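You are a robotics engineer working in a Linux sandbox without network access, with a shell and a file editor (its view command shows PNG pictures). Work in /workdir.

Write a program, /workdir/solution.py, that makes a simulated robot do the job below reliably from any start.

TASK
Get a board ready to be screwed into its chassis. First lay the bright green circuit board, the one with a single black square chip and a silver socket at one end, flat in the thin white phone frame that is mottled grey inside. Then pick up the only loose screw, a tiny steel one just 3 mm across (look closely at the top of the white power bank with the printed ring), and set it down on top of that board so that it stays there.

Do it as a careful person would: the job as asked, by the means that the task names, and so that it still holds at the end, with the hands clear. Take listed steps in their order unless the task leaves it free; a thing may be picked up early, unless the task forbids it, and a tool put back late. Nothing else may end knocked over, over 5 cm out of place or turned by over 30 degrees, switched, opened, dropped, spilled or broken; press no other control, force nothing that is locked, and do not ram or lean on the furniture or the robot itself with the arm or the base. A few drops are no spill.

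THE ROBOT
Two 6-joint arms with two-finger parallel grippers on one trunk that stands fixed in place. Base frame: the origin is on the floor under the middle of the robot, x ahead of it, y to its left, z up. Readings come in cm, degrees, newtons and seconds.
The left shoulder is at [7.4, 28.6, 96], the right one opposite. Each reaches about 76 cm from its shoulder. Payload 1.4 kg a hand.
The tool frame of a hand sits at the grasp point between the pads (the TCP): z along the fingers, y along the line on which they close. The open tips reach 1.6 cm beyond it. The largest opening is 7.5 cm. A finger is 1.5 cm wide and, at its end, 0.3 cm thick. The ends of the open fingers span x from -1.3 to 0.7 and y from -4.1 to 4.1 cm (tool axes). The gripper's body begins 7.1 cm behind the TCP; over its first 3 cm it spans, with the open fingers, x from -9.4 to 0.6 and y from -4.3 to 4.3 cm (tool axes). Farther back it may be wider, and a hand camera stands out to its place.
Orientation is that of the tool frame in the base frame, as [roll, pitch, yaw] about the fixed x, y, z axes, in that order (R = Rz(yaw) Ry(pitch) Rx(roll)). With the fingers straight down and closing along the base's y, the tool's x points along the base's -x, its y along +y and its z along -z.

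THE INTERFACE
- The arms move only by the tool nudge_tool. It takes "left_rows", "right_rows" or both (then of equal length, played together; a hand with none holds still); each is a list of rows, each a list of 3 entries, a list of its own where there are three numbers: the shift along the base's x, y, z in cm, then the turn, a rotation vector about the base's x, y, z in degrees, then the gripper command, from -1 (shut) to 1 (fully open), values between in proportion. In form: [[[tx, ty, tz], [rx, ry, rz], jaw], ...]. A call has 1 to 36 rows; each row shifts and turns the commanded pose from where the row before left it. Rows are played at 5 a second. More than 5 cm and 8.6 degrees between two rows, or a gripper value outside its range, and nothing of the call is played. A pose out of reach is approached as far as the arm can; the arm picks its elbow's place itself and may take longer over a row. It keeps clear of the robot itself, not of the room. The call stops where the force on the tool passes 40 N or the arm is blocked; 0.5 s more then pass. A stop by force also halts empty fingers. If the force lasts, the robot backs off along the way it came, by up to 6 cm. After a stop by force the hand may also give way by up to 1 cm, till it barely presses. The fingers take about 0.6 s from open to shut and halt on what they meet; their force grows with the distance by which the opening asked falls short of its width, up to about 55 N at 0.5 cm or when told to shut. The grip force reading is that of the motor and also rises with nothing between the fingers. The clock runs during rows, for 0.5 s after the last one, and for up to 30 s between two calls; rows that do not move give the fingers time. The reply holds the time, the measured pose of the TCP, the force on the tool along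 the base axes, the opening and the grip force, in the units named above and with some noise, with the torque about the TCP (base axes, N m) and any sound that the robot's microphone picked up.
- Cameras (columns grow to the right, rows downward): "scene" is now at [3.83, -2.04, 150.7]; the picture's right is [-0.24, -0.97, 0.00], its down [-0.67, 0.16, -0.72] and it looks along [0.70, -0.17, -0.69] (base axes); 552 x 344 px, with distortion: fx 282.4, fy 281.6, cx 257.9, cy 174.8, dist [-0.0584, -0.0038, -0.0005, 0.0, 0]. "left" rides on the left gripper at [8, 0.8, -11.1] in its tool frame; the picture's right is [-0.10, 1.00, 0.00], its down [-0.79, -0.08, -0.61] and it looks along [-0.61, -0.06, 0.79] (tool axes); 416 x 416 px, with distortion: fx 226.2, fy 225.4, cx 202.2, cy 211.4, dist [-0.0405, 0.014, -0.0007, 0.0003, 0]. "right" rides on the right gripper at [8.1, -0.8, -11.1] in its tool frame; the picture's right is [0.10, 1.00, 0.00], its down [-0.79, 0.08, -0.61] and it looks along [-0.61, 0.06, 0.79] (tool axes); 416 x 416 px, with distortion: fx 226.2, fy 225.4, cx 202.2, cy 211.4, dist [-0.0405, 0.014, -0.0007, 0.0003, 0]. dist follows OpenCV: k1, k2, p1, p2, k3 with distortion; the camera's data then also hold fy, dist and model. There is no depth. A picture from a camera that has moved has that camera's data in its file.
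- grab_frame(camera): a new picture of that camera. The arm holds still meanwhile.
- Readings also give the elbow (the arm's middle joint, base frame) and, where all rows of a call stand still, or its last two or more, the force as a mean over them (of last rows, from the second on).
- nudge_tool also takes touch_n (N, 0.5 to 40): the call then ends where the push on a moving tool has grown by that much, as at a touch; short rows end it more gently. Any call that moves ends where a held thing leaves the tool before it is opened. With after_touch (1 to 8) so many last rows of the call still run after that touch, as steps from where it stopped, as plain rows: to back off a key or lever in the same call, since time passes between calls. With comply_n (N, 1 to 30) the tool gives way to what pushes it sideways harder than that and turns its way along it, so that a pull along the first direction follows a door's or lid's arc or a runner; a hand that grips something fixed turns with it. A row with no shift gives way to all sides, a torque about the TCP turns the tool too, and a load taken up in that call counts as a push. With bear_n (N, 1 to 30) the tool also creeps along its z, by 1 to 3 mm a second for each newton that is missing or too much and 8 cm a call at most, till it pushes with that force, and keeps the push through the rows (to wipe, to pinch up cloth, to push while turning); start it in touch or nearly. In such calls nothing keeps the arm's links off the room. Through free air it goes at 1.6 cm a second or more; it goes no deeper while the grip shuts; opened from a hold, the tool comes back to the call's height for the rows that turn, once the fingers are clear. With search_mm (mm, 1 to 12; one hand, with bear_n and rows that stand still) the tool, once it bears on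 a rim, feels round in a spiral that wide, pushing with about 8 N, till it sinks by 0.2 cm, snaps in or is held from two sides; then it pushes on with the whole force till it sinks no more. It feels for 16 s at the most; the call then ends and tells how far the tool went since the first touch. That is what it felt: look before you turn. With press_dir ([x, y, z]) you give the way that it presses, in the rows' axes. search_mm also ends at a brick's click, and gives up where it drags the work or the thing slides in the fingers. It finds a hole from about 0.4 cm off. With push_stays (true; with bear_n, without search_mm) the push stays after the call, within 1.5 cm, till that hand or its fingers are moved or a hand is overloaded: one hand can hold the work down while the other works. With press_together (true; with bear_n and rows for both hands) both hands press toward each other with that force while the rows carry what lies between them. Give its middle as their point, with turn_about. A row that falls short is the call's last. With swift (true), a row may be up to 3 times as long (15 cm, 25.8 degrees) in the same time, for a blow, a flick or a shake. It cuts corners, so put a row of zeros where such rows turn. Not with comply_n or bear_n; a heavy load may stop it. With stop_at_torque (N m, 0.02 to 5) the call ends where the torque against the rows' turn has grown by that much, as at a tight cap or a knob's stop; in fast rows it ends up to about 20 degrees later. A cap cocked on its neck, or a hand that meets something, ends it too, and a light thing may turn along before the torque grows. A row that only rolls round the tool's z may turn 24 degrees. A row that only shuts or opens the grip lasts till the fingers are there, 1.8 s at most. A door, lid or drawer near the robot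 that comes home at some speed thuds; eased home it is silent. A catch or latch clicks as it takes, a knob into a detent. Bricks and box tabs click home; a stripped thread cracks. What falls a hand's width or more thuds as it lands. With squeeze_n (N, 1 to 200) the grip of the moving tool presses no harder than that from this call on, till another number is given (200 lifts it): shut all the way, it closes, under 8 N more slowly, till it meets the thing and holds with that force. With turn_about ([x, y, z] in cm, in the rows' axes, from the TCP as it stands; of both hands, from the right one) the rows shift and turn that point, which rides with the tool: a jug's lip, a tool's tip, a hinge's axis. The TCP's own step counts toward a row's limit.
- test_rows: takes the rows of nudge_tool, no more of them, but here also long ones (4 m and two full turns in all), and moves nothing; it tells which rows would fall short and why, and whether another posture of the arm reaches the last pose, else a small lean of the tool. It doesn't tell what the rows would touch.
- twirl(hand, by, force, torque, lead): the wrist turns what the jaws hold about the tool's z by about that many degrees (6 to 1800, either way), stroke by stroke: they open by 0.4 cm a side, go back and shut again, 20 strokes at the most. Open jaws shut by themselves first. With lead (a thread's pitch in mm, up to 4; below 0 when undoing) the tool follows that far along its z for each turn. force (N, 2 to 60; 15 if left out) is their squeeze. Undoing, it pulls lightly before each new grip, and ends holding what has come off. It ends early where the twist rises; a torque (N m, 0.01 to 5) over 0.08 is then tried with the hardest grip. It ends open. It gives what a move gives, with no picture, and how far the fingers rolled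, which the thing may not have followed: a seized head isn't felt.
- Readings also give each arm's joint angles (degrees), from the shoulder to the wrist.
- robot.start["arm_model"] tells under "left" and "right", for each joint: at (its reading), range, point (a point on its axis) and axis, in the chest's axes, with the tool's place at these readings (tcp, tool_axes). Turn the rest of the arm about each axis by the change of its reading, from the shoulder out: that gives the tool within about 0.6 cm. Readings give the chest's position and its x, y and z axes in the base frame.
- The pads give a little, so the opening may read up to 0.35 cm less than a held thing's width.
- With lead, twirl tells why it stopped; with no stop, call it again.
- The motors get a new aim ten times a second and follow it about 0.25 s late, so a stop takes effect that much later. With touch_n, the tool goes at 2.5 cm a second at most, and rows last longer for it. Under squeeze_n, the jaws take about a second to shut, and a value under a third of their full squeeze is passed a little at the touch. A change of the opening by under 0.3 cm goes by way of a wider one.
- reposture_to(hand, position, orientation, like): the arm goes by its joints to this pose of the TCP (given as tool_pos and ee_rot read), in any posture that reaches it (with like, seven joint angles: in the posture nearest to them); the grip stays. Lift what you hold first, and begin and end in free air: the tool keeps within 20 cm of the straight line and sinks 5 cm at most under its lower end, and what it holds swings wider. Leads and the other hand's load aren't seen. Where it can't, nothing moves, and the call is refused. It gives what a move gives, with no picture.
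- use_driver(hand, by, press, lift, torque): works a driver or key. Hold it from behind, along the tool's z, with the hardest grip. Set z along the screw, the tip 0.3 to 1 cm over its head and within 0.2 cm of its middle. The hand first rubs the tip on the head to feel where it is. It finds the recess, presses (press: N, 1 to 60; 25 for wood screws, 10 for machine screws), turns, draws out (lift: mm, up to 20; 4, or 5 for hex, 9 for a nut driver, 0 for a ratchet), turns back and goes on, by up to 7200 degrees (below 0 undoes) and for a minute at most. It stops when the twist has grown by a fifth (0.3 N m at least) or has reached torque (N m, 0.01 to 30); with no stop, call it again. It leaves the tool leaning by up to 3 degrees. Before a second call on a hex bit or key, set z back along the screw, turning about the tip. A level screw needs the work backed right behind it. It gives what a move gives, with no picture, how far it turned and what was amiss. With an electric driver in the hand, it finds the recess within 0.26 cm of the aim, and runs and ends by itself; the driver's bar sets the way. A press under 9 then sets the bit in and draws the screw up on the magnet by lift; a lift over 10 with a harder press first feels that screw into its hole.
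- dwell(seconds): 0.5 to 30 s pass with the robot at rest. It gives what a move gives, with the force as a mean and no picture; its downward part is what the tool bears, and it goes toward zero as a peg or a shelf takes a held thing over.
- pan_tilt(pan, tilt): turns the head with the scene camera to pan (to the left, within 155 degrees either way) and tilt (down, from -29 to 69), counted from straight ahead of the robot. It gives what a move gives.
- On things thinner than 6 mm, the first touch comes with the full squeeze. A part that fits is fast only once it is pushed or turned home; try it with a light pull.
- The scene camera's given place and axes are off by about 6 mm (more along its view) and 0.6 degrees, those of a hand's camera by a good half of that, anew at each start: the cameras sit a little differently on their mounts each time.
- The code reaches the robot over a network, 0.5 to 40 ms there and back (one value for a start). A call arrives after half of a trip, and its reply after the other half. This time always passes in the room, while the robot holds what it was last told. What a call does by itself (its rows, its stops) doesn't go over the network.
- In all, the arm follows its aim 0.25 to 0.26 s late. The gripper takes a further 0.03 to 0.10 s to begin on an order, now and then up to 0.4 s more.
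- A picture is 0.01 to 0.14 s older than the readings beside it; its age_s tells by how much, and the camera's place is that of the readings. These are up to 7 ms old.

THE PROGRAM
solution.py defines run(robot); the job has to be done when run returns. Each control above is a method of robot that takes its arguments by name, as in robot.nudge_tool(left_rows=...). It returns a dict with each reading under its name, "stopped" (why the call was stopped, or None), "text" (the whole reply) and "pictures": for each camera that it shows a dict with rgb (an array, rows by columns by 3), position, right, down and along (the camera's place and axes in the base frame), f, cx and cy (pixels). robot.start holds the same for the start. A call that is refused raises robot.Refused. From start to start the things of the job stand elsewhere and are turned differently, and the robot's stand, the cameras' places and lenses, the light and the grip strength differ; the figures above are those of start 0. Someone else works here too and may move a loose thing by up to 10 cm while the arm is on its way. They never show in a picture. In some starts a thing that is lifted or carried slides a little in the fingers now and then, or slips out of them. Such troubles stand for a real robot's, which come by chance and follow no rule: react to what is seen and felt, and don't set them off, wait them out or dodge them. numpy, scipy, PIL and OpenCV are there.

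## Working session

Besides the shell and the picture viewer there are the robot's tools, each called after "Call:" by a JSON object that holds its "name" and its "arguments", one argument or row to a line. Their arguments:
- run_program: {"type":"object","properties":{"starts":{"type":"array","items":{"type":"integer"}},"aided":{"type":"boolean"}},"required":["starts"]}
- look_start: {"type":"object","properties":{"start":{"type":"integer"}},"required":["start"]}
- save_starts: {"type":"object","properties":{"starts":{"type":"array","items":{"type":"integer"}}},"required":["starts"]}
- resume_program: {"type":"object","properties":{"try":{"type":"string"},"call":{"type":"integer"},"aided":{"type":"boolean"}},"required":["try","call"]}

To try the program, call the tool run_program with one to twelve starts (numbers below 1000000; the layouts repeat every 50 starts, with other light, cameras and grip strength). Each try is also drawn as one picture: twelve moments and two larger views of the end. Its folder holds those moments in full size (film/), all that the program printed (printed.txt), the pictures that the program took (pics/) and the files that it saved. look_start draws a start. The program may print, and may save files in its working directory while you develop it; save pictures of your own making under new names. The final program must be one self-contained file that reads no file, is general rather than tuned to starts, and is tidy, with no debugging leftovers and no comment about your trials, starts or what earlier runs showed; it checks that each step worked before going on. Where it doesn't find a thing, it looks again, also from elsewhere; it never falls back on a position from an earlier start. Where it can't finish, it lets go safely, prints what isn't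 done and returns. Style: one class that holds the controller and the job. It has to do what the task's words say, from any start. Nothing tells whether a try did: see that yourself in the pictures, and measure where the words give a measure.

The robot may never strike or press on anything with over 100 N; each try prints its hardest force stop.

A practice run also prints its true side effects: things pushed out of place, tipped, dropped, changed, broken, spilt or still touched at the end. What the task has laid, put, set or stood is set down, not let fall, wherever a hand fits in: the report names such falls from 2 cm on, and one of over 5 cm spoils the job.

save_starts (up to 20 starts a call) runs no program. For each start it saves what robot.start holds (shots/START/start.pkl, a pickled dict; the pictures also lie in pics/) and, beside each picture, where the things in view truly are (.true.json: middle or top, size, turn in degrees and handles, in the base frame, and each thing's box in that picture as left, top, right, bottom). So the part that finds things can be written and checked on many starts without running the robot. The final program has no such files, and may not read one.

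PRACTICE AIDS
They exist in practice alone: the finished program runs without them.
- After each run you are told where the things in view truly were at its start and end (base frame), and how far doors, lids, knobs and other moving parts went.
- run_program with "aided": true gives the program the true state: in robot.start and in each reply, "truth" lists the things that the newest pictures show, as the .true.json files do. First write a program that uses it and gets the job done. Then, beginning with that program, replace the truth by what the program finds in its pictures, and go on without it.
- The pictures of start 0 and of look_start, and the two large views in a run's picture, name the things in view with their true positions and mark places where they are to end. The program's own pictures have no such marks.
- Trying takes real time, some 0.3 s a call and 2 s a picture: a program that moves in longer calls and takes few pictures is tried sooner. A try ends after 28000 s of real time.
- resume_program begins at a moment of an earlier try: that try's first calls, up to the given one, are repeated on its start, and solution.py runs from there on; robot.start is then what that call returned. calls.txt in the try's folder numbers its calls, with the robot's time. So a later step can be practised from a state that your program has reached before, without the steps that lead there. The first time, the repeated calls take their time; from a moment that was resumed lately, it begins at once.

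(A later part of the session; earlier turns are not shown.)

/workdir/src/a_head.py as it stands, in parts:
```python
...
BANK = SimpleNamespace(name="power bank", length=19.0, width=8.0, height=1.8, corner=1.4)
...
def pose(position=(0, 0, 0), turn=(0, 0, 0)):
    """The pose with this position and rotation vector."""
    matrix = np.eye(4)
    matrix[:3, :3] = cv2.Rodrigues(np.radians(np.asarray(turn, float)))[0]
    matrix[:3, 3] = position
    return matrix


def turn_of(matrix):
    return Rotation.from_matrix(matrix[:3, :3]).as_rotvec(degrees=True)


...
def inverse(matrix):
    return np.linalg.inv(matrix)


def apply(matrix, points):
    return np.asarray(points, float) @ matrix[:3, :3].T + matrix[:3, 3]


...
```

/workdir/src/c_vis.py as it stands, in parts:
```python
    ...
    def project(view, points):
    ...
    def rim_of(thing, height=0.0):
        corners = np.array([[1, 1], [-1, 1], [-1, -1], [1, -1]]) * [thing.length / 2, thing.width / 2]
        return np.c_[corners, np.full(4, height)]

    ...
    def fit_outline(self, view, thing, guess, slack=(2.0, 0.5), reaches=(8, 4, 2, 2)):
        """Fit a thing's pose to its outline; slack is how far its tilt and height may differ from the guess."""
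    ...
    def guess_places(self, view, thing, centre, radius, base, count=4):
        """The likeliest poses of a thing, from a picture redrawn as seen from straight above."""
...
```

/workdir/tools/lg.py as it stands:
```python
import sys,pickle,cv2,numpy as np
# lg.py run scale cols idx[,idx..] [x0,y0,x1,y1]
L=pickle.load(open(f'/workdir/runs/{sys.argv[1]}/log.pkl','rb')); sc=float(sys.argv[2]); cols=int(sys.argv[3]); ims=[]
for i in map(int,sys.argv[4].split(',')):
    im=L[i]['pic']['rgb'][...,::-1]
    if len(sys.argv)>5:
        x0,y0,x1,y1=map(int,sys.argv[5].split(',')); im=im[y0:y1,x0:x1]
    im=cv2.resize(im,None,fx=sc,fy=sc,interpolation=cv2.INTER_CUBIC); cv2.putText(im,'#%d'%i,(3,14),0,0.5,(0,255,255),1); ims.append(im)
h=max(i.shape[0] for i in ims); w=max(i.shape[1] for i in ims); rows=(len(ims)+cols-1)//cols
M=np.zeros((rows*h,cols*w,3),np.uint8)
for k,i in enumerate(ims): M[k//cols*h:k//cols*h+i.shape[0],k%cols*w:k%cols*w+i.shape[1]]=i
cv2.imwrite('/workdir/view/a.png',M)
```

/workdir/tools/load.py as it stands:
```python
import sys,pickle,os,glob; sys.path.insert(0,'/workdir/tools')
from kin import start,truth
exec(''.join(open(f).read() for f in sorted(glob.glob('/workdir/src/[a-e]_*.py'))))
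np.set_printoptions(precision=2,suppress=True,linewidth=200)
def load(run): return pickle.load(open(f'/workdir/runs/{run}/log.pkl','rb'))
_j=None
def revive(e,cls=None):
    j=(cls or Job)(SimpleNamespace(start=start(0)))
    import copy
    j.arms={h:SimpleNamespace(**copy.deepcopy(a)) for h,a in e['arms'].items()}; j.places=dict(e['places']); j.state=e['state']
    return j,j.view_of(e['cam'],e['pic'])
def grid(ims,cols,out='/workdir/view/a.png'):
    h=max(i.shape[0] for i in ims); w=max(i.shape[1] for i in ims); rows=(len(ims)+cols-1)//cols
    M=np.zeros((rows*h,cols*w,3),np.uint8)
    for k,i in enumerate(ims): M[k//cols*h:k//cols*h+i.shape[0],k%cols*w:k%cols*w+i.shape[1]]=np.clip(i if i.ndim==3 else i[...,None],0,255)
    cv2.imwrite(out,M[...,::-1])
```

Call:
{"name": "run_program", "arguments": {
  "starts": [0,3,8,9],
  "aided": true
}}

```text
start 0: the program ran to its end; ended at 27 s after 22 calls; force stops 0; side effects: loose screw was dragged, not carried; picture: runs/008_start0/film.png
truly, at the start (base frame, cm): charging board middle [44.2, -21.7, 76.3], turned -178.0 degrees; white phone frame middle [68.2, -15.0, 76.3], turned 47.0 degrees; wireless power bank middle [52.9, 10.0, 76.9], turned 0.0 degrees; power bank button middle [55.4, 1.9, 77.9], slid to -0.0 (shut 0.0, open 0.2)
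truly, at the end (base frame, cm): charging board middle [44.2, -21.7, 76.3], turned -178.0 degrees; white phone frame middle [68.2, -15.0, 76.3], turned 47.0 degrees; wireless power bank middle [52.9, 9.9, 76.9], turned 0.0 degrees; power bank button middle [55.5, 1.8, 77.9], slid to -0.0 (shut 0.0, open 0.2); red opened phone middle [73.5, 2.0, 76.4], turned -90.0 degrees; gold back cover middle [88.0, 10.5, 76.3], turned -4.0 degrees; hot plate power button middle [89.3, -0.2, 79.1], slid to -0.0 (shut 0.0, open 0.2); hot plate dial middle [88.5, -12.8, 78.8], turned to -50.0 degrees (shut -50.0, open 50.0); dark grey phone middle [92.0, 28.4, 76.9], turned 13.0 degrees; yellow tester screwdriver middle [85.8, 42.1, 76.9], turned 40.0 degrees; beige rag middle [94.9, 22.3, 77.0], its own corners [[86.3, 25.9, 76.3], [89.9, 14.7, 76.2], [102.4, 19.5, 76.6], [100.2, 29.7, 76.8]], 73% lying open; screen hot plate middle [95.0, -7.0, 79.6], turned -90.0 degrees
truly, parts that move: power bank button slides from 0 (shut) to 2 (open) mm: -0 at the start, -0 to -0 on the way, -0 at the end; hot plate dial turns from -50 (shut) to 50 (open) degrees: -50 at the start, -50 to -50 on the way, -50 at the end; hot plate power button slides from 0 (shut) to 2 (open) mm: -0 at the start, -0 to -0 on the way, -0 at the end
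True
True
{'power bank', 'board', 'frame'} {'power bank': (array([53.35,  9.95, 76.  ]), np.float64(90.39708485061237)), 'frame': (array([ 68.75, -15.25,  76.  ]), np.float64(47.53250875064564)), 'board': (array([ 44.7, -21.8,  76. ]), np.float64(1.6220568450084845))}
True
  spot#1 power bank [53.35  9.95 76.  ] 90.4 tilt [0. 0.] sag 0.00 NONE
True
  spot#2 power bank [53.35  9.95 76.  ] 90.4 tilt [0. 0.] sag 0.00 NONE
 l true [58.15 10.84 79.72] lag [-0.2  -0.11 -0.58] [-0.2  0.7 -0.1] F [7.2, -2.9, -1.0] op 7.5 0.1  13.7
  TRUE tiny loose screw [52.5, 5.9, 77.9] -91.0 tilt 0 [0.3, 0.3, 0.3] [77.8, 78.1]
 l true [55.09  7.4  79.02] lag [-0.26 -0.08 -0.78] [ 0.3  0.9 -0.1] F [-0.4, 0.0, -1.6] op 7.5 0.1  16.7
 l true [55.04  7.51 79.02] lag [-0.31  0.02 -0.78] [ 0.8  0.9 -0. ] F [-0.5, -0.8, -0.1] op 7.5 0.1  18.0
 l true [53.49  9.92 79.64] lag [-0.12 -0.06 -0.16] [0.2 0.4 0.2] F [-2.9, -0.7, -0.4] op 7.5 0.1  19.5
 l true [57.07  9.79 79.24] lag [-0.04  0.21 -0.56] [ 0.4  0.8 -0.2] F [4.7, -1.6, -0.6] op 7.5 0.1  22.5
  TRUE tiny loose screw [52.5, 5.8, 77.9] -91.0 tilt 0 [0.3, 0.3, 0.3] [77.8, 78.1]
 l true [56.3  12.04 80.23] lag [0.13 0.06 0.43] [-0.7 -0.6 -0.1] F [-3.3, 2.1, 0.6] op 7.5 0.1  24.8
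  TRUE tiny loose screw [52.5, 5.8, 77.9] -91.0 tilt 0 [0.3, 0.3, 0.3] [77.8, 78.1]
  spot#9 power bank [53.29  9.45 76.  ] 89.2 tilt [0.84 1.75] sag -0.38 su 1.00 seen 1.00 st 0.4

start 3: the program ran to its end; ended at 28 s after 22 calls; force stops 0; side effects: loose screw was dragged, not carried; picture: runs/008_start3/film.png
truly, at the start (base frame, cm): charging board middle [49.6, -23.9, 76.3], turned 64.0 degrees; white phone frame middle [55.8, -5.2, 76.3], turned 153.0 degrees; power bank button middle [50.4, 6.9, 77.9], slid to -0.0 (shut 0.0, open 0.2); wireless power bank middle [47.9, 15.0, 76.9], turned 0.0 degrees; red opened phone middle [68.5, 7.0, 76.4], turned -90.0 degrees
truly, at the end (base frame, cm): charging board middle [49.6, -23.9, 76.3], turned 64.0 degrees; white phone frame middle [55.8, -5.2, 76.3], turned 153.0 degrees; wireless power bank middle [47.9, 15.0, 76.9], turned 0.0 degrees; power bank button middle [50.4, 6.9, 77.9], slid to -0.0 (shut 0.0, open 0.2); red opened phone middle [68.5, 7.0, 76.4], turned -90.0 degrees; gold back cover middle [83.0, 15.5, 76.3], turned -4.0 degrees; hot plate power button middle [84.3, 4.8, 79.1], slid to -0.0 (shut 0.0, open 0.2); hot plate dial middle [83.5, -7.8, 78.8], turned to -50.0 degrees (shut -50.0, open 50.0); dark grey phone middle [87.0, 33.4, 76.9], turned 13.0 degrees; yellow tester screwdriver middle [80.8, 47.1, 76.9], turned 40.0 degrees; beige rag middle [89.9, 27.3, 77.0], its own corners [[81.3, 30.9, 76.3], [84.9, 19.7, 76.2], [97.4, 24.5, 76.6], [95.2, 34.7, 76.8]], 73% lying open; screen hot plate middle [90.0, -2.0, 79.6], turned -90.0 degrees
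truly, parts that move: power bank button slides from 0 (shut) to 2 (open) mm: -0 at the start, -0 to -0 on the way, -0 at the end; hot plate dial turns from -50 (shut) to 50 (open) degrees: -50 at the start, -50 to -50 on the way, -50 at the end; hot plate power button slides from 0 (shut) to 2 (open) mm: -0 at the start, -0 to -0 on the way, -0 at the end
True
True
{'frame', 'board', 'power bank'} {'power bank': (array([46.7 , 14.85, 76.  ]), np.float64(90.05858198535536)), 'frame': (array([54.75, -5.45, 76.  ]), np.float64(153.4590902466646)), 'board': (array([ 48.2 , -24.25,  76.  ]), np.float64(64.08105054651962))}
True
  spot#1 power bank [48.16 15.18 76.  ] 90.5 tilt [-0.85 -3.67] sag 0.41 su 1.00 seen 1.00 st 0.7
True
  spot#2 power bank [48.18 15.33 76.  ] 90.8 tilt [-0.87 -3.64] sag 0.40 su 0.99 seen 0.99 st 0.0
  TRUE tiny loose screw [47.9, 16.9, 77.9] -90.0 tilt 0 [0.3, 0.3, 0.3] [77.8, 78.1]
 l true [53.32 15.92 81.1 ] lag [ 0.14 -0.42  0.8 ] [-0.7 -0.6  0.1] F [0.1, -1.2, 1.7] op 7.5 0.1  14.1
  TRUE tiny loose screw [47.9, 16.9, 77.9] -90.0 tilt 0 [0.3, 0.3, 0.3] [77.8, 78.1]
 l true [50.01 12.84 79.33] lag [-0.17 -0.03 -0.47] [0.4 1.  0.2] F [2.4, -2.0, -1.5] op 7.5 0.1  17.2
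  TRUE tiny loose screw [47.9, 16.9, 77.9] -90.0 tilt 0 [0.3, 0.3, 0.3] [77.8, 78.1]
 l true [49.95 12.82 79.36] lag [-0.23 -0.05 -0.44] [ 0.3  0.6 -0.2] F [6.7, -1.0, -1.5] op 7.5 0.0  18.7
  TRUE tiny loose screw [47.9, 16.9, 77.9] -90.0 tilt 0 [0.3, 0.3, 0.3] [77.8, 78.1]
 l true [48.47 15.26 80.09] lag [ 0.03 -0.11  0.29] [ 0.1 -0.5  0.2] F [-4.5, -1.2, -0.5] op 7.5 0.0  20.4
  TRUE tiny loose screw [47.9, 16.9, 77.9] -90.0 tilt 0 [0.3, 0.3, 0.3] [77.8, 78.1]
 l true [51.93 15.14 79.47] lag [-0.02  0.18 -0.33] [ 0.3  0.8 -0.3] F [3.8, -0.9, -1.4] op 7.5 0.2  23.6
 l true [51.12 17.39 80.13] lag [0.12 0.04 0.33] [-0.3 -0.5 -0.2] F [-2.9, 2.8, 0.5] op 7.5 0.0  25.9
  TRUE tiny loose screw [50.1, 9.0, 77.9] -94.0 tilt 0 [0.3, 0.3, 0.3] [77.8, 78.1]
  spot#9 power bank [48.2  15.32 76.  ] 90.8 tilt [-0.87 -3.72] sag 0.37 su 1.00 seen 0.97 st 0.1

start 8: the program ran to its end; ended at 29 s after 22 calls; force stops 0; side effects: none; picture: runs/008_start8/film.png
truly, at the start (base frame, cm): charging board middle [40.8, -30.0, 76.3], turned -30.0 degrees; white phone frame middle [43.8, -10.6, 76.3], turned 44.0 degrees; wireless power bank middle [47.9, 10.0, 76.9], turned 0.0 degrees; power bank button middle [50.4, 1.9, 77.9], slid to -0.0 (shut 0.0, open 0.2); red opened phone middle [68.5, 2.0, 76.4], turned -90.0 degrees
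truly, at the end (base frame, cm): charging board middle [40.8, -30.0, 76.3], turned -30.0 degrees; white phone frame middle [43.8, -10.6, 76.3], turned 44.0 degrees; wireless power bank middle [49.5, 8.6, 76.9], turned 2.0 degrees; power bank button middle [52.4, 0.6, 77.9], slid to -0.0 (shut 0.0, open 0.2); red opened phone middle [68.5, 2.0, 76.4], turned -90.0 degrees; gold back cover middle [83.0, 10.5, 76.3], turned -4.0 degrees; hot plate power button middle [84.3, -0.2, 79.1], slid to -0.0 (shut 0.0, open 0.2); hot plate dial middle [83.5, -12.8, 78.8], turned to -50.0 degrees (shut -50.0, open 50.0); dark grey phone middle [87.0, 28.4, 76.9], turned 13.0 degrees; beige rag middle [89.9, 22.3, 77.0], its own corners [[81.3, 25.9, 76.3], [84.9, 14.7, 76.2], [97.4, 19.5, 76.6], [95.2, 29.7, 76.8]], 73% lying open; yellow tester screwdriver middle [80.8, 42.1, 76.9], turned 40.0 degrees; screen hot plate middle [90.0, -7.0, 79.6], turned -90.0 degrees; green precision screwdriver middle [87.5, 37.1, 77.0], turned -6.0 degrees
truly, parts that move: power bank button slides from 0 (shut) to 2 (open) mm: -0 at the start, -0 to -0 on the way, -0 at the end; hot plate dial turns from -50 (shut) to 50 (open) degrees: -50 at the start, -50 to -50 on the way, -50 at the end; hot plate power button slides from 0 (shut) to 2 (open) mm: -0 at the start, -0 to -0 on the way, -0 at the end
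True
True
{'frame', 'power bank', 'board'} {'power bank': (array([49.85,  9.95, 76.  ]), np.float64(89.94339268170096)), 'frame': (array([ 45.3, -10.7,  76. ]), np.float64(43.51374026749547)), 'board': (array([ 42.25, -30.2 ,  76.  ]), np.float64(148.94639109123358))}
True
  spot#1 power bank [48.57 10.59 76.  ] 88.9 tilt [4.53 4.61] sag 1.10 su 0.81 seen 0.76 st 1.2
  TRUE tiny loose screw [47.9, 11.9, 77.9] -90.0 tilt 0 [0.3, 0.3, 0.3] [77.8, 78.1]
True
  spot#2 power bank [49.8  10.29 76.  ] 90.3 tilt [2.8  0.12] sag 0.88 su 0.96 seen 0.96 st 3.0
  TRUE tiny loose screw [47.9, 11.9, 77.9] -90.0 tilt 0 [0.3, 0.3, 0.3] [77.8, 78.1]
 l true [54.36 11.23 80.62] lag [-0.45 -0.06  0.32] [-0.4  0.2  0.1] F [-5.1, 1.6, 0.6] op 7.5 0.0  15.1
  TRUE tiny loose screw [47.9, 11.9, 77.9] -90.0 tilt 0 [0.3, 0.3, 0.3] [77.8, 78.1]
 l true [52.37  7.9  79.81] lag [0.56 0.08 0.01] [ 0.1 -0.4  0.6] F [8.6, -2.7, -1.5] op 7.5 0.1  18.1
  TRUE tiny loose screw [47.9, 11.9, 77.9] -90.0 tilt 0 [0.3, 0.3, 0.3] [77.8, 78.1]
 l true [52.24  7.88 79.96] lag [0.44 0.05 0.16] [ 0.  -0.7  0. ] F [4.1, -0.9, 0.4] op 7.5 0.1  19.4
  TRUE tiny loose screw [47.9, 11.9, 77.9] -90.0 tilt 0 [0.3, 0.3, 0.3] [77.8, 78.1]
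 l true [49.99 10.3  79.74] lag [-0.07 -0.02 -0.06] [0.2 0.2 0.3] F [-2.7, 0.6, 0.6] op 7.5 0.2  21.2
  TRUE tiny loose screw [47.6, 12.2, 77.9] -91.0 tilt 0 [0.3, 0.3, 0.3] [77.8, 78.1]
 l true [53.71  9.91 80.03] lag [ 0.14 -0.01  0.23] [-0.3  0.  -0.2] F [1.9, 0.6, 1.0] op 7.5 0.1  24.3
  TRUE tiny loose screw [49.7, 10.4, 77.9] -89.0 tilt 0 [0.3, 0.3, 0.3] [77.8, 78.1]
 l true [52.58 12.49 80.11] lag [-0.04  0.18  0.31] [-0.2 -0.2 -0.2] F [-3.8, 3.2, 0.4] op 7.5 0.1  26.7
  TRUE tiny loose screw [49.4, 10.5, 77.9] -88.0 tilt 0 [0.3, 0.3, 0.3] [77.8, 78.1]
  spot#9 power bank [50.69  8.12 76.  ] 95.0 tilt [-0.27  3.87] sag 1.01 su 0.73 seen 0.73 st 2.4

start 9: the program ran to its end; ended at 28 s after 22 calls; force stops 0; side effects: none; picture: runs/008_start9/film.png
truly, at the start (base frame, cm): charging board middle [41.1, -3.6, 76.3], turned -122.0 degrees; white phone frame middle [65.4, 0.0, 76.3], turned -23.0 degrees; wireless power bank middle [47.9, 20.0, 76.9], turned 0.0 degrees; red opened phone middle [68.5, 12.0, 76.4], turned -90.0 degrees
truly, at the end (base frame, cm): charging board middle [41.1, -3.6, 76.3], turned -122.0 degrees; white phone frame middle [65.4, 0.0, 76.3], turned -23.0 degrees; wireless power bank middle [47.9, 20.0, 76.9], turned 0.0 degrees; power bank button middle [50.4, 11.9, 77.9], slid to -0.0 (shut 0.0, open 0.2); red opened phone middle [68.5, 12.0, 76.4], turned -90.0 degrees; gold back cover middle [83.0, 20.5, 76.3], turned -4.0 degrees; hot plate power button middle [84.3, 9.8, 79.1], slid to -0.0 (shut 0.0, open 0.2); hot plate dial middle [83.5, -2.8, 78.8], turned to -50.0 degrees (shut -50.0, open 50.0); dark grey phone middle [87.0, 38.4, 76.9], turned 13.0 degrees; yellow tester screwdriver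 middle [80.8, 52.1, 76.9], turned 40.0 degrees; beige rag middle [89.9, 32.3, 77.0], its own corners [[81.3, 35.9, 76.3], [84.9, 24.7, 76.2], [97.4, 29.5, 76.6], [95.2, 39.7, 76.8]], 73% lying open; screen hot plate middle [90.0, 3.0, 79.6], turned -90.0 degrees
truly, parts that move: hot plate dial turns from -50 (shut) to 50 (open) degrees: -50 at the start, -50 to -50 on the way, -50 at the end; power bank button slides from 0 (shut) to 2 (open) mm: -0 at the start, -0 to -0 on the way, -0 at the end; hot plate power button slides from 0 (shut) to 2 (open) mm: -0 at the start, -0 to -0 on the way, -0 at the end
True
True
{'power bank', 'frame', 'board'} {'power bank': (array([47.4, 20.1, 76. ]), np.float64(90.31482026778183)), 'frame': (array([64.55,  0.15, 76.  ]), np.float64(157.62075852920069)), 'board': (array([40.5, -3.6, 76. ]), np.float64(57.33416158746383))}
True
  spot#1 power bank [48.27 19.71 76.  ] 91.5 tilt [ 0.66 -0.81] sag 0.09 su 1.00 seen 1.00 st 0.2
True
  spot#2 power bank [48.23 19.71 76.  ] 91.4 tilt [ 0.75 -0.76] sag 0.14 su 0.99 seen 0.99 st 0.1
 l true [53.31 20.43 80.85] lag [ 0.08 -0.29  0.55] [-0.6 -0.1 -0.1] F [-0.8, -1.1, 1.5] op 7.5 0.0  13.4
  TRUE tiny loose screw [47.9, 21.9, 77.9] -90.0 tilt 0 [0.3, 0.3, 0.3] [77.8, 78.1]
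 l true [50.13 17.3  79.33] lag [-0.1   0.05 -0.47] [0.6 0.6 0.1] F [1.8, -0.8, -0.8] op 7.5 0.0  16.6
  TRUE tiny loose screw [47.9, 21.9, 77.9] -90.0 tilt 0 [0.3, 0.3, 0.3] [77.8, 78.1]
 l true [50.09 17.25 79.18] lag [-0.13  0.01 -0.62] [ 0.8  0.7 -0.1] F [4.7, -0.1, -1.9] op 7.5 0.1  17.7
  TRUE tiny loose screw [47.9, 21.9, 77.9] -90.0 tilt 0 [0.3, 0.3, 0.3] [77.8, 78.1]
 l true [48.5  19.69 79.91] lag [ 0.02 -0.05  0.11] [ 0.5 -0.2  0.3] F [-5.0, -0.9, 0.1] op 7.5 0.1  19.5
  TRUE tiny loose screw [47.9, 21.9, 77.9] -90.0 tilt 0 [0.3, 0.3, 0.3] [77.8, 78.1]
 l true [51.92 19.5  79.3 ] lag [-0.06  0.15 -0.5 ] [ 0.1  0.9 -0.2] F [4.3, -0.9, -0.9] op 7.5 0.0  22.8
  TRUE tiny loose screw [47.9, 21.9, 77.9] -90.0 tilt 0 [0.3, 0.3, 0.3] [77.8, 78.1]
 l true [50.84 21.83 79.27] lag [-0.21  0.09 -0.53] [ 0.1  0.7 -0.5] F [-0.8, 0.6, -1.9] op 7.5 0.1  25.2
  TRUE tiny loose screw [47.9, 21.9, 77.9] -90.0 tilt 0 [0.3, 0.3, 0.3] [77.8, 78.1]
  spot#9 power bank [48.27 19.9  76.  ] 91.6 tilt [ 0.89 -0.77] sag 0.12 su 1.00 seen 1.00 st 0.1
```

```bash
cd /workdir; python3 tools/lg.py 008_start0 0.8 5 1,3,4,5,9; cp view/a.png view/b.png; python3 tools/lg.py 008_start8 0.8 5 1,3,4,6,9;  cp view/a.png view/c.png;  python3 tools/lg.py 008_start9 0.8 5 1,3,4,5,6; python3 -c "
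import cv2,numpy as np
cv2.imwrite('/workdir/view/a.png',np.vstack([cv2.imread('/workdir/view/%s.png'%c) for c in 'bca']))"
```

```text
(no output)
```

View /workdir/view/a.png

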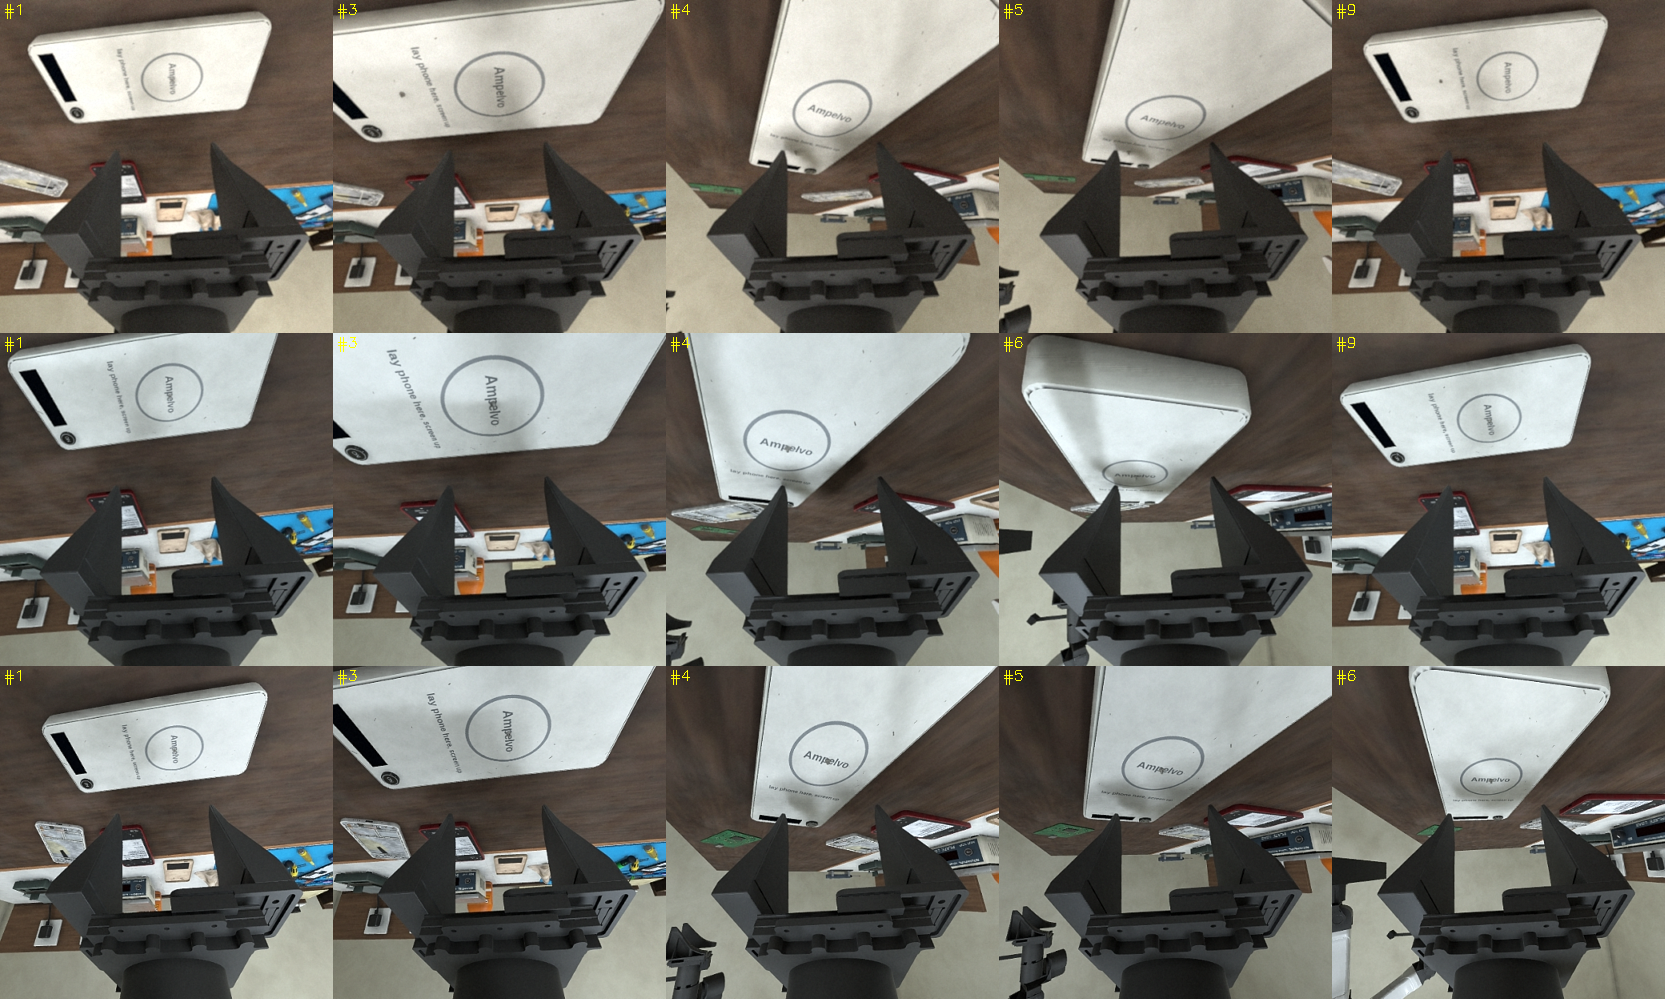

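```bash
cd /workdir; cat > /tmp/s.py <<'E'
exec(open('/workdir/tools/load.py').read())
ims=[]
for run,i in (('008_start0',1),('008_start8',1),('008_start8',2),('008_start8',9),('008_start9',1),('007_start2',2)):
    L=load(run); j,v=revive(L[i]); last=j.places['power bank']; arm=j.arms['left']
    slack=(1.5,0.4) if arm.levelled else (5.0,1.0)
    im=cv2.resize(v.rgb,None,fx=1.5,fy=1.5).clip(0,255).astype(np.uint8)[:400].copy()
    gs=[last]+[g for _,g in j.guess_places(v,BANK,last[:2,3],13,76,2)]
    best=None
    for g in gs:
        for r in ((5,3,2,2),(14,9,5,3,2)):
            f=j.fit_outline(v,BANK,g,slack,r); print(run,i,g[:2,3],r[0],f and (round(f.support,2),round(f.seen,2),round(f.strain,1),f.sides,turn_of(f.pose@inverse(g)),f.pose[:3,3]))
            if f and (best is None or f.support>best.support): best=f
        cv2.polylines(im,[(j.project(v,apply(g,j.rim_of(BANK,1.8)))*1.5).astype(np.int32)],True,(0,0,255))
    for h in (0,1.8): cv2.polylines(im,[(j.project(v,apply(best.pose,np.concatenate([np.linspace(a,b,10) for a,b in zip(j.rim_of(BANK,h),np.roll(j.rim_of(BANK,h),-1,0))])))*1.5).astype(np.int32)],True,(255,0,0))
    for e in best.edges: cv2.circle(im,tuple((e*1.5).astype(int)),1,(0,255,0),-1)
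    ims.append(im)
grid(ims,3)
E
python3 /tmp/s.py
```

```text
008_start0 1 [53.35  9.95] 5 (np.float64(0.5), np.float64(0.5), np.float64(0.4), array([23,  2, 23,  0]), array([-0.75, -0.59, -1.61]), array([53.36, 10.19, 76.36]))
008_start0 1 [53.35  9.95] 14 (np.float64(0.7), np.float64(0.7), np.float64(2.1), array([24, 15,  4, 24]), array([-10.59,  -6.  ,  -4.13]), array([53.92, 10.61, 74.93]))
008_start0 1 [53.95 10.55] 5 (np.float64(0.56), np.float64(0.56), np.float64(0.7), array([12, 18, 24,  0]), array([-1.01, -1.61, -1.37]), array([54.27, 10.49, 75.29]))
008_start0 1 [53.95 10.55] 14 (np.float64(0.61), np.float64(0.61), np.float64(1.7), array([24, 21,  4, 10]), array([ 8.51, -6.34,  1.24]), array([53.92,  9.57, 74.9 ]))
008_start0 1 [53.95  6.35] 5 (np.float64(0.34), np.float64(0.34), np.float64(0.4), array([ 9,  0, 24,  0]), array([-0.41,  0.58, -1.07]), array([54.04,  8.9 , 75.61]))
008_start0 1 [53.95  6.35] 14 (np.float64(0.49), np.float64(0.49), np.float64(0.4), array([23,  0, 24,  0]), array([-0.62, -0.43, -1.17]), array([53.31,  8.22, 76.4 ]))
008_start8 1 [49.85  9.95] 5 None
008_start8 1 [49.85  9.95] 14 (np.float64(0.81), np.float64(0.76), np.float64(1.2), array([ 9, 16, 24, 24]), array([-4.5 , -4.66, -1.02]), array([49.34,  9.84, 74.62]))
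008_start8 1 [48.7 10.2] 5 (np.float64(0.67), np.float64(0.61), np.float64(0.9), array([15, 20, 24,  0]), array([-2.65, -1.57,  0.1 ]), array([49.11, 10.04, 75.  ]))
008_start8 1 [48.7 10.2] 14 (np.float64(0.52), np.float64(0.48), np.float64(2.6), array([ 4, 19, 23,  0]), array([-10.01,  13.14,  -7.41]), array([48.39, 11.32, 76.49]))
008_start8 1 [49.05  6.  ] 5 (np.float64(0.48), np.float64(0.4), np.float64(0.8), array([19,  0, 18,  1]), array([-2.45,  0.19,  0.08]), array([49.05,  3.48, 75.42]))
008_start8 1 [49.05  6.  ] 14 (np.float64(0.44), np.float64(0.26), np.float64(0.6), array([ 9,  0, 10,  6]), array([-1.58,  0.05,  0.43]), array([48.22, -1.73, 76.69]))
008_start8 2 [48.57 10.59] 5 (np.float64(0.66), np.float64(0.66), np.float64(3.7), array([24, 12,  3, 24]), array([-5.51, -0.79, -0.97]), array([48.32, 11.01, 76.49]))
008_start8 2 [48.57 10.59] 14 (np.float64(0.64), np.float64(0.64), np.float64(6.1), array([24,  5, 24,  8]), array([ 2.07, -9.21,  1.25]), array([48.37, 10.46, 76.73]))
008_start8 2 [50.22 10.84] 5 (np.float64(0.96), np.float64(0.96), np.float64(3.0), array([24, 20, 24, 24]), array([1.75, 4.49, 0.28]), array([49.24, 10.5 , 76.32]))
008_start8 2 [50.22 10.84] 14 (np.float64(0.96), np.float64(0.96), np.float64(3.0), array([24, 20, 24, 24]), array([1.75, 4.49, 0.28]), array([49.24, 10.5 , 76.32]))
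008_start8 2 [49.87  6.64] 5 (np.float64(0.53), np.float64(0.53), np.float64(1.2), array([24,  3, 24,  0]), array([1.81, 0.09, 6.22]), array([49.59,  9.08, 75.72]))
008_start8 2 [49.87  6.64] 14 (np.float64(0.75), np.float64(0.75), np.float64(1.5), array([24, 24, 24,  0]), array([1.95, 2.21, 6.25]), array([49.44,  8.11, 75.94]))
008_start8 9 [49.8  10.29] 5 None
008_start8 9 [49.8  10.29] 14 (np.float64(0.66), np.float64(0.66), np.float64(2.9), array([22, 19, 22,  0]), array([-0.13, -1.95,  2.21]), array([49.92,  9.85, 77.1 ]))
008_start8 9 [50.75  8.79] 5 (np.float64(0.65), np.float64(0.65), np.float64(7.6), array([ 8,  6, 24, 24]), array([ -6.33, -11.38,  -2.57]), array([51.07,  9.17, 75.7 ]))
008_start8 9 [50.75  8.79] 14 (np.float64(0.64), np.float64(0.64), np.float64(4.8), array([24, 21,  4, 12]), array([ 7.13, -4.42,  4.65]), array([50.38,  8.41, 76.11]))
008_start8 9 [52.15  4.94] 5 (np.float64(0.73), np.float64(0.73), np.float64(2.4), array([14, 20, 24, 12]), array([ 3.3 , -3.55, -6.97]), array([51.25,  8.58, 75.69]))
008_start8 9 [52.15  4.94] 14 (np.float64(0.55), np.float64(0.55), np.float64(11.9), array([ 2, 24, 24,  3]), array([ 17.78, -10.13,   3.  ]), array([52.26,  3.6 , 74.68]))
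008_start9 1 [47.4 20.1] 5 (np.float64(1.0), np.float64(1.0), np.float64(0.2), array([24, 24, 24, 24]), array([-0.65,  0.82,  1.15]), array([48.15, 19.62, 75.94]))
008_start9 1 [47.4 20.1] 14 (np.float64(1.0), np.float64(1.0), np.float64(0.2), array([24, 24, 24, 24]), array([-0.65,  0.82,  1.15]), array([48.15, 19.62, 75.94]))
008_start9 1 [48.35 19.65] 5 (np.float64(1.0), np.float64(1.0), np.float64(0.2), array([24, 24, 24, 24]), array([-0.64,  0.82,  1.47]), array([48.15, 19.62, 75.94]))
008_start9 1 [48.35 19.65] 14 (np.float64(1.0), np.float64(1.0), np.float64(0.2), array([24, 24, 24, 24]), array([-0.65,  0.82,  1.46]), array([48.15, 19.62, 75.94]))
008_start9 1 [48.35 23.85] 5 (np.float64(0.39), np.float64(0.39), np.float64(1.3), array([ 8,  1, 24,  4]), array([-6.4 ,  0.84, -3.74]), array([48.55, 20.58, 75.44]))
008_start9 1 [48.35 23.85] 14 (np.float64(0.42), np.float64(0.42), np.float64(0.2), array([20,  0, 20,  0]), array([-0.5 ,  0.29,  1.55]), array([48.12, 22.94, 75.81]))
007_start2 2 [53.11 15.18] 5 (np.float64(0.53), np.float64(0.26), np.float64(0.0), array([ 0,  2, 23,  0]), array([-0.07, -0.02, -0.71]), array([53.07, 17.06, 75.99]))
007_start2 2 [53.11 15.18] 14 (np.float64(1.0), np.float64(0.5), np.float64(0.2), array([ 0, 24, 24,  0]), array([-0.27, -0.09, -0.95]), array([53.03, 15.7 , 75.97]))
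007_start2 2 [54.06 15.08] 5 None
007_start2 2 [54.06 15.08] 14 (np.float64(0.52), np.float64(0.51), np.float64(8.0), array([ 1, 24, 24,  0]), array([-0.24, -0.06, -3.06]), array([56.33, 14.21, 72.78]))
007_start2 2 [54.41 19.28] 5 None
007_start2 2 [54.41 19.28] 14 (np.float64(0.54), np.float64(0.27), np.float64(0.3), array([ 0,  3, 23,  0]), array([0.41, 0.09, 3.67]), array([52.97, 16.55, 76.07]))
```

View /workdir/view/a.png

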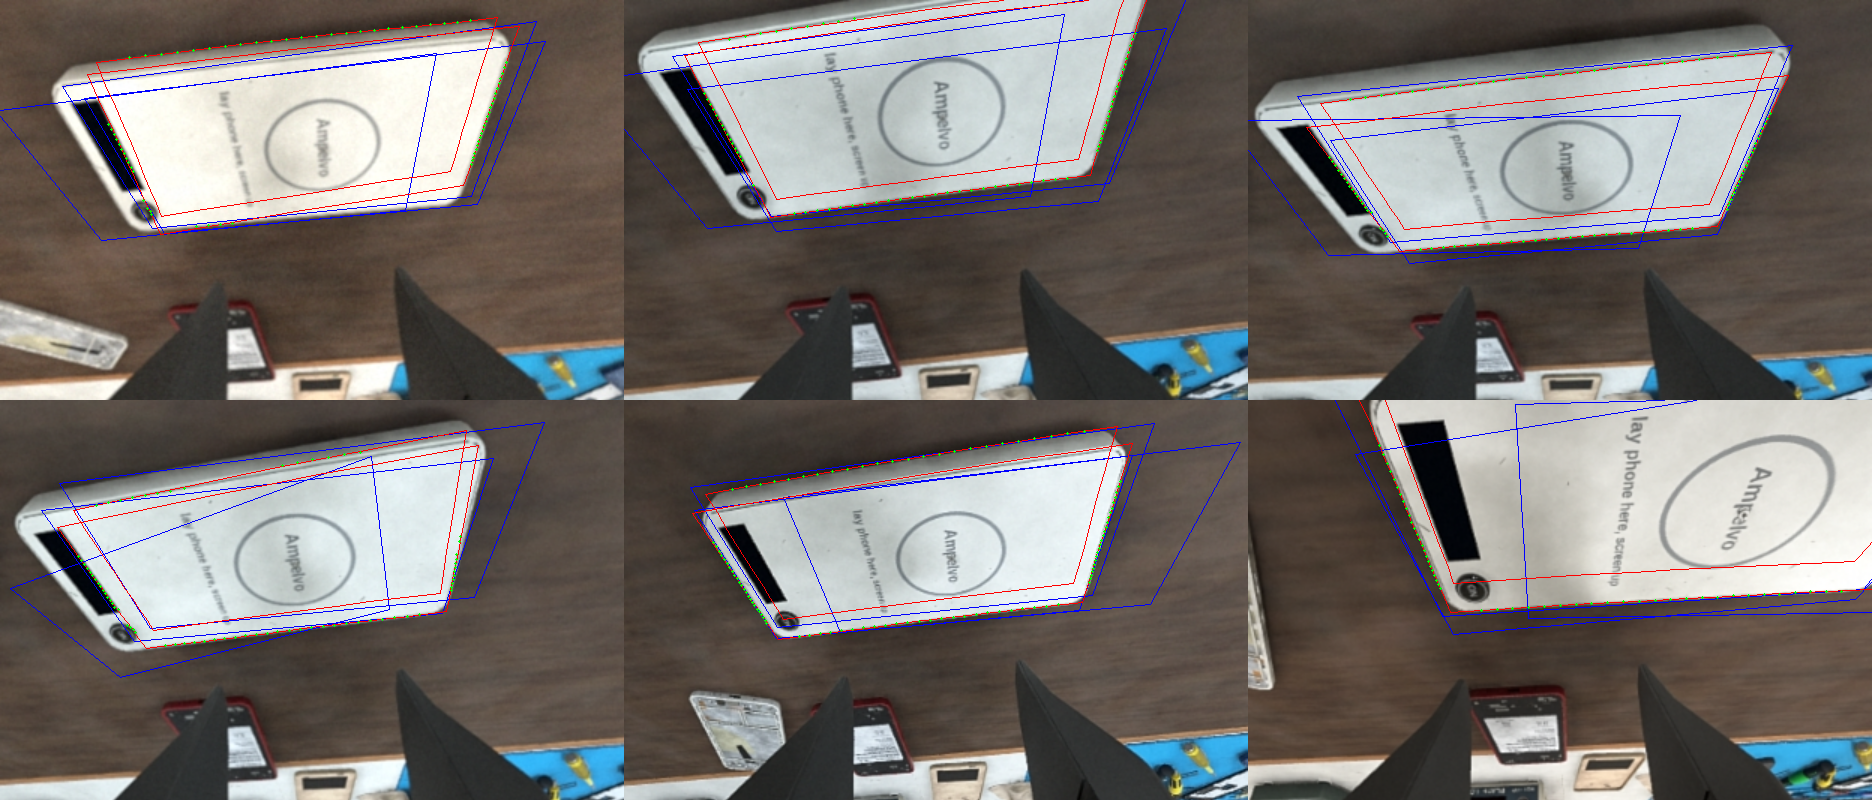

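```bash
cd /workdir; cat > /tmp/s.py <<'E'
exec(open('/workdir/tools/load.py').read())
ims=[]
for run,i in (('008_start0',1),('008_start8',2),('008_start3',1),('008_start9',1),('007_start2',1),('007_start1',1),('007_start5',1),('008_start8',0)):
    L=load(run); j,v=revive(L[i]); c=cv2.GaussianBlur(v.rgb,(0,0),0.7)
    b=(c[...,0]-c[...,2])/(c[...,0]+15)
    ims.append(np.clip(b*500+80,0,255)[:300,:416]); print(run,np.percentile(b[:200],[5,25,50,75,95]))
grid(ims,4)
E
python3 /tmp/s.py
```

```text
008_start0 [0.03 0.06 0.24 0.27 0.3 ]
008_start8 [-0.06 -0.05  0.12  0.17  0.21]
008_start3 [0.08 0.11 0.3  0.32 0.34]
008_start9 [-0.05 -0.03  0.16  0.19  0.22]
007_start2 [0.01 0.22 0.25 0.26 0.29]
007_start1 [0.01 0.22 0.24 0.26 0.29]
007_start5 [0.04 0.22 0.25 0.26 0.29]
008_start8 [-0.15  0.01  0.11  0.21  0.33]
```

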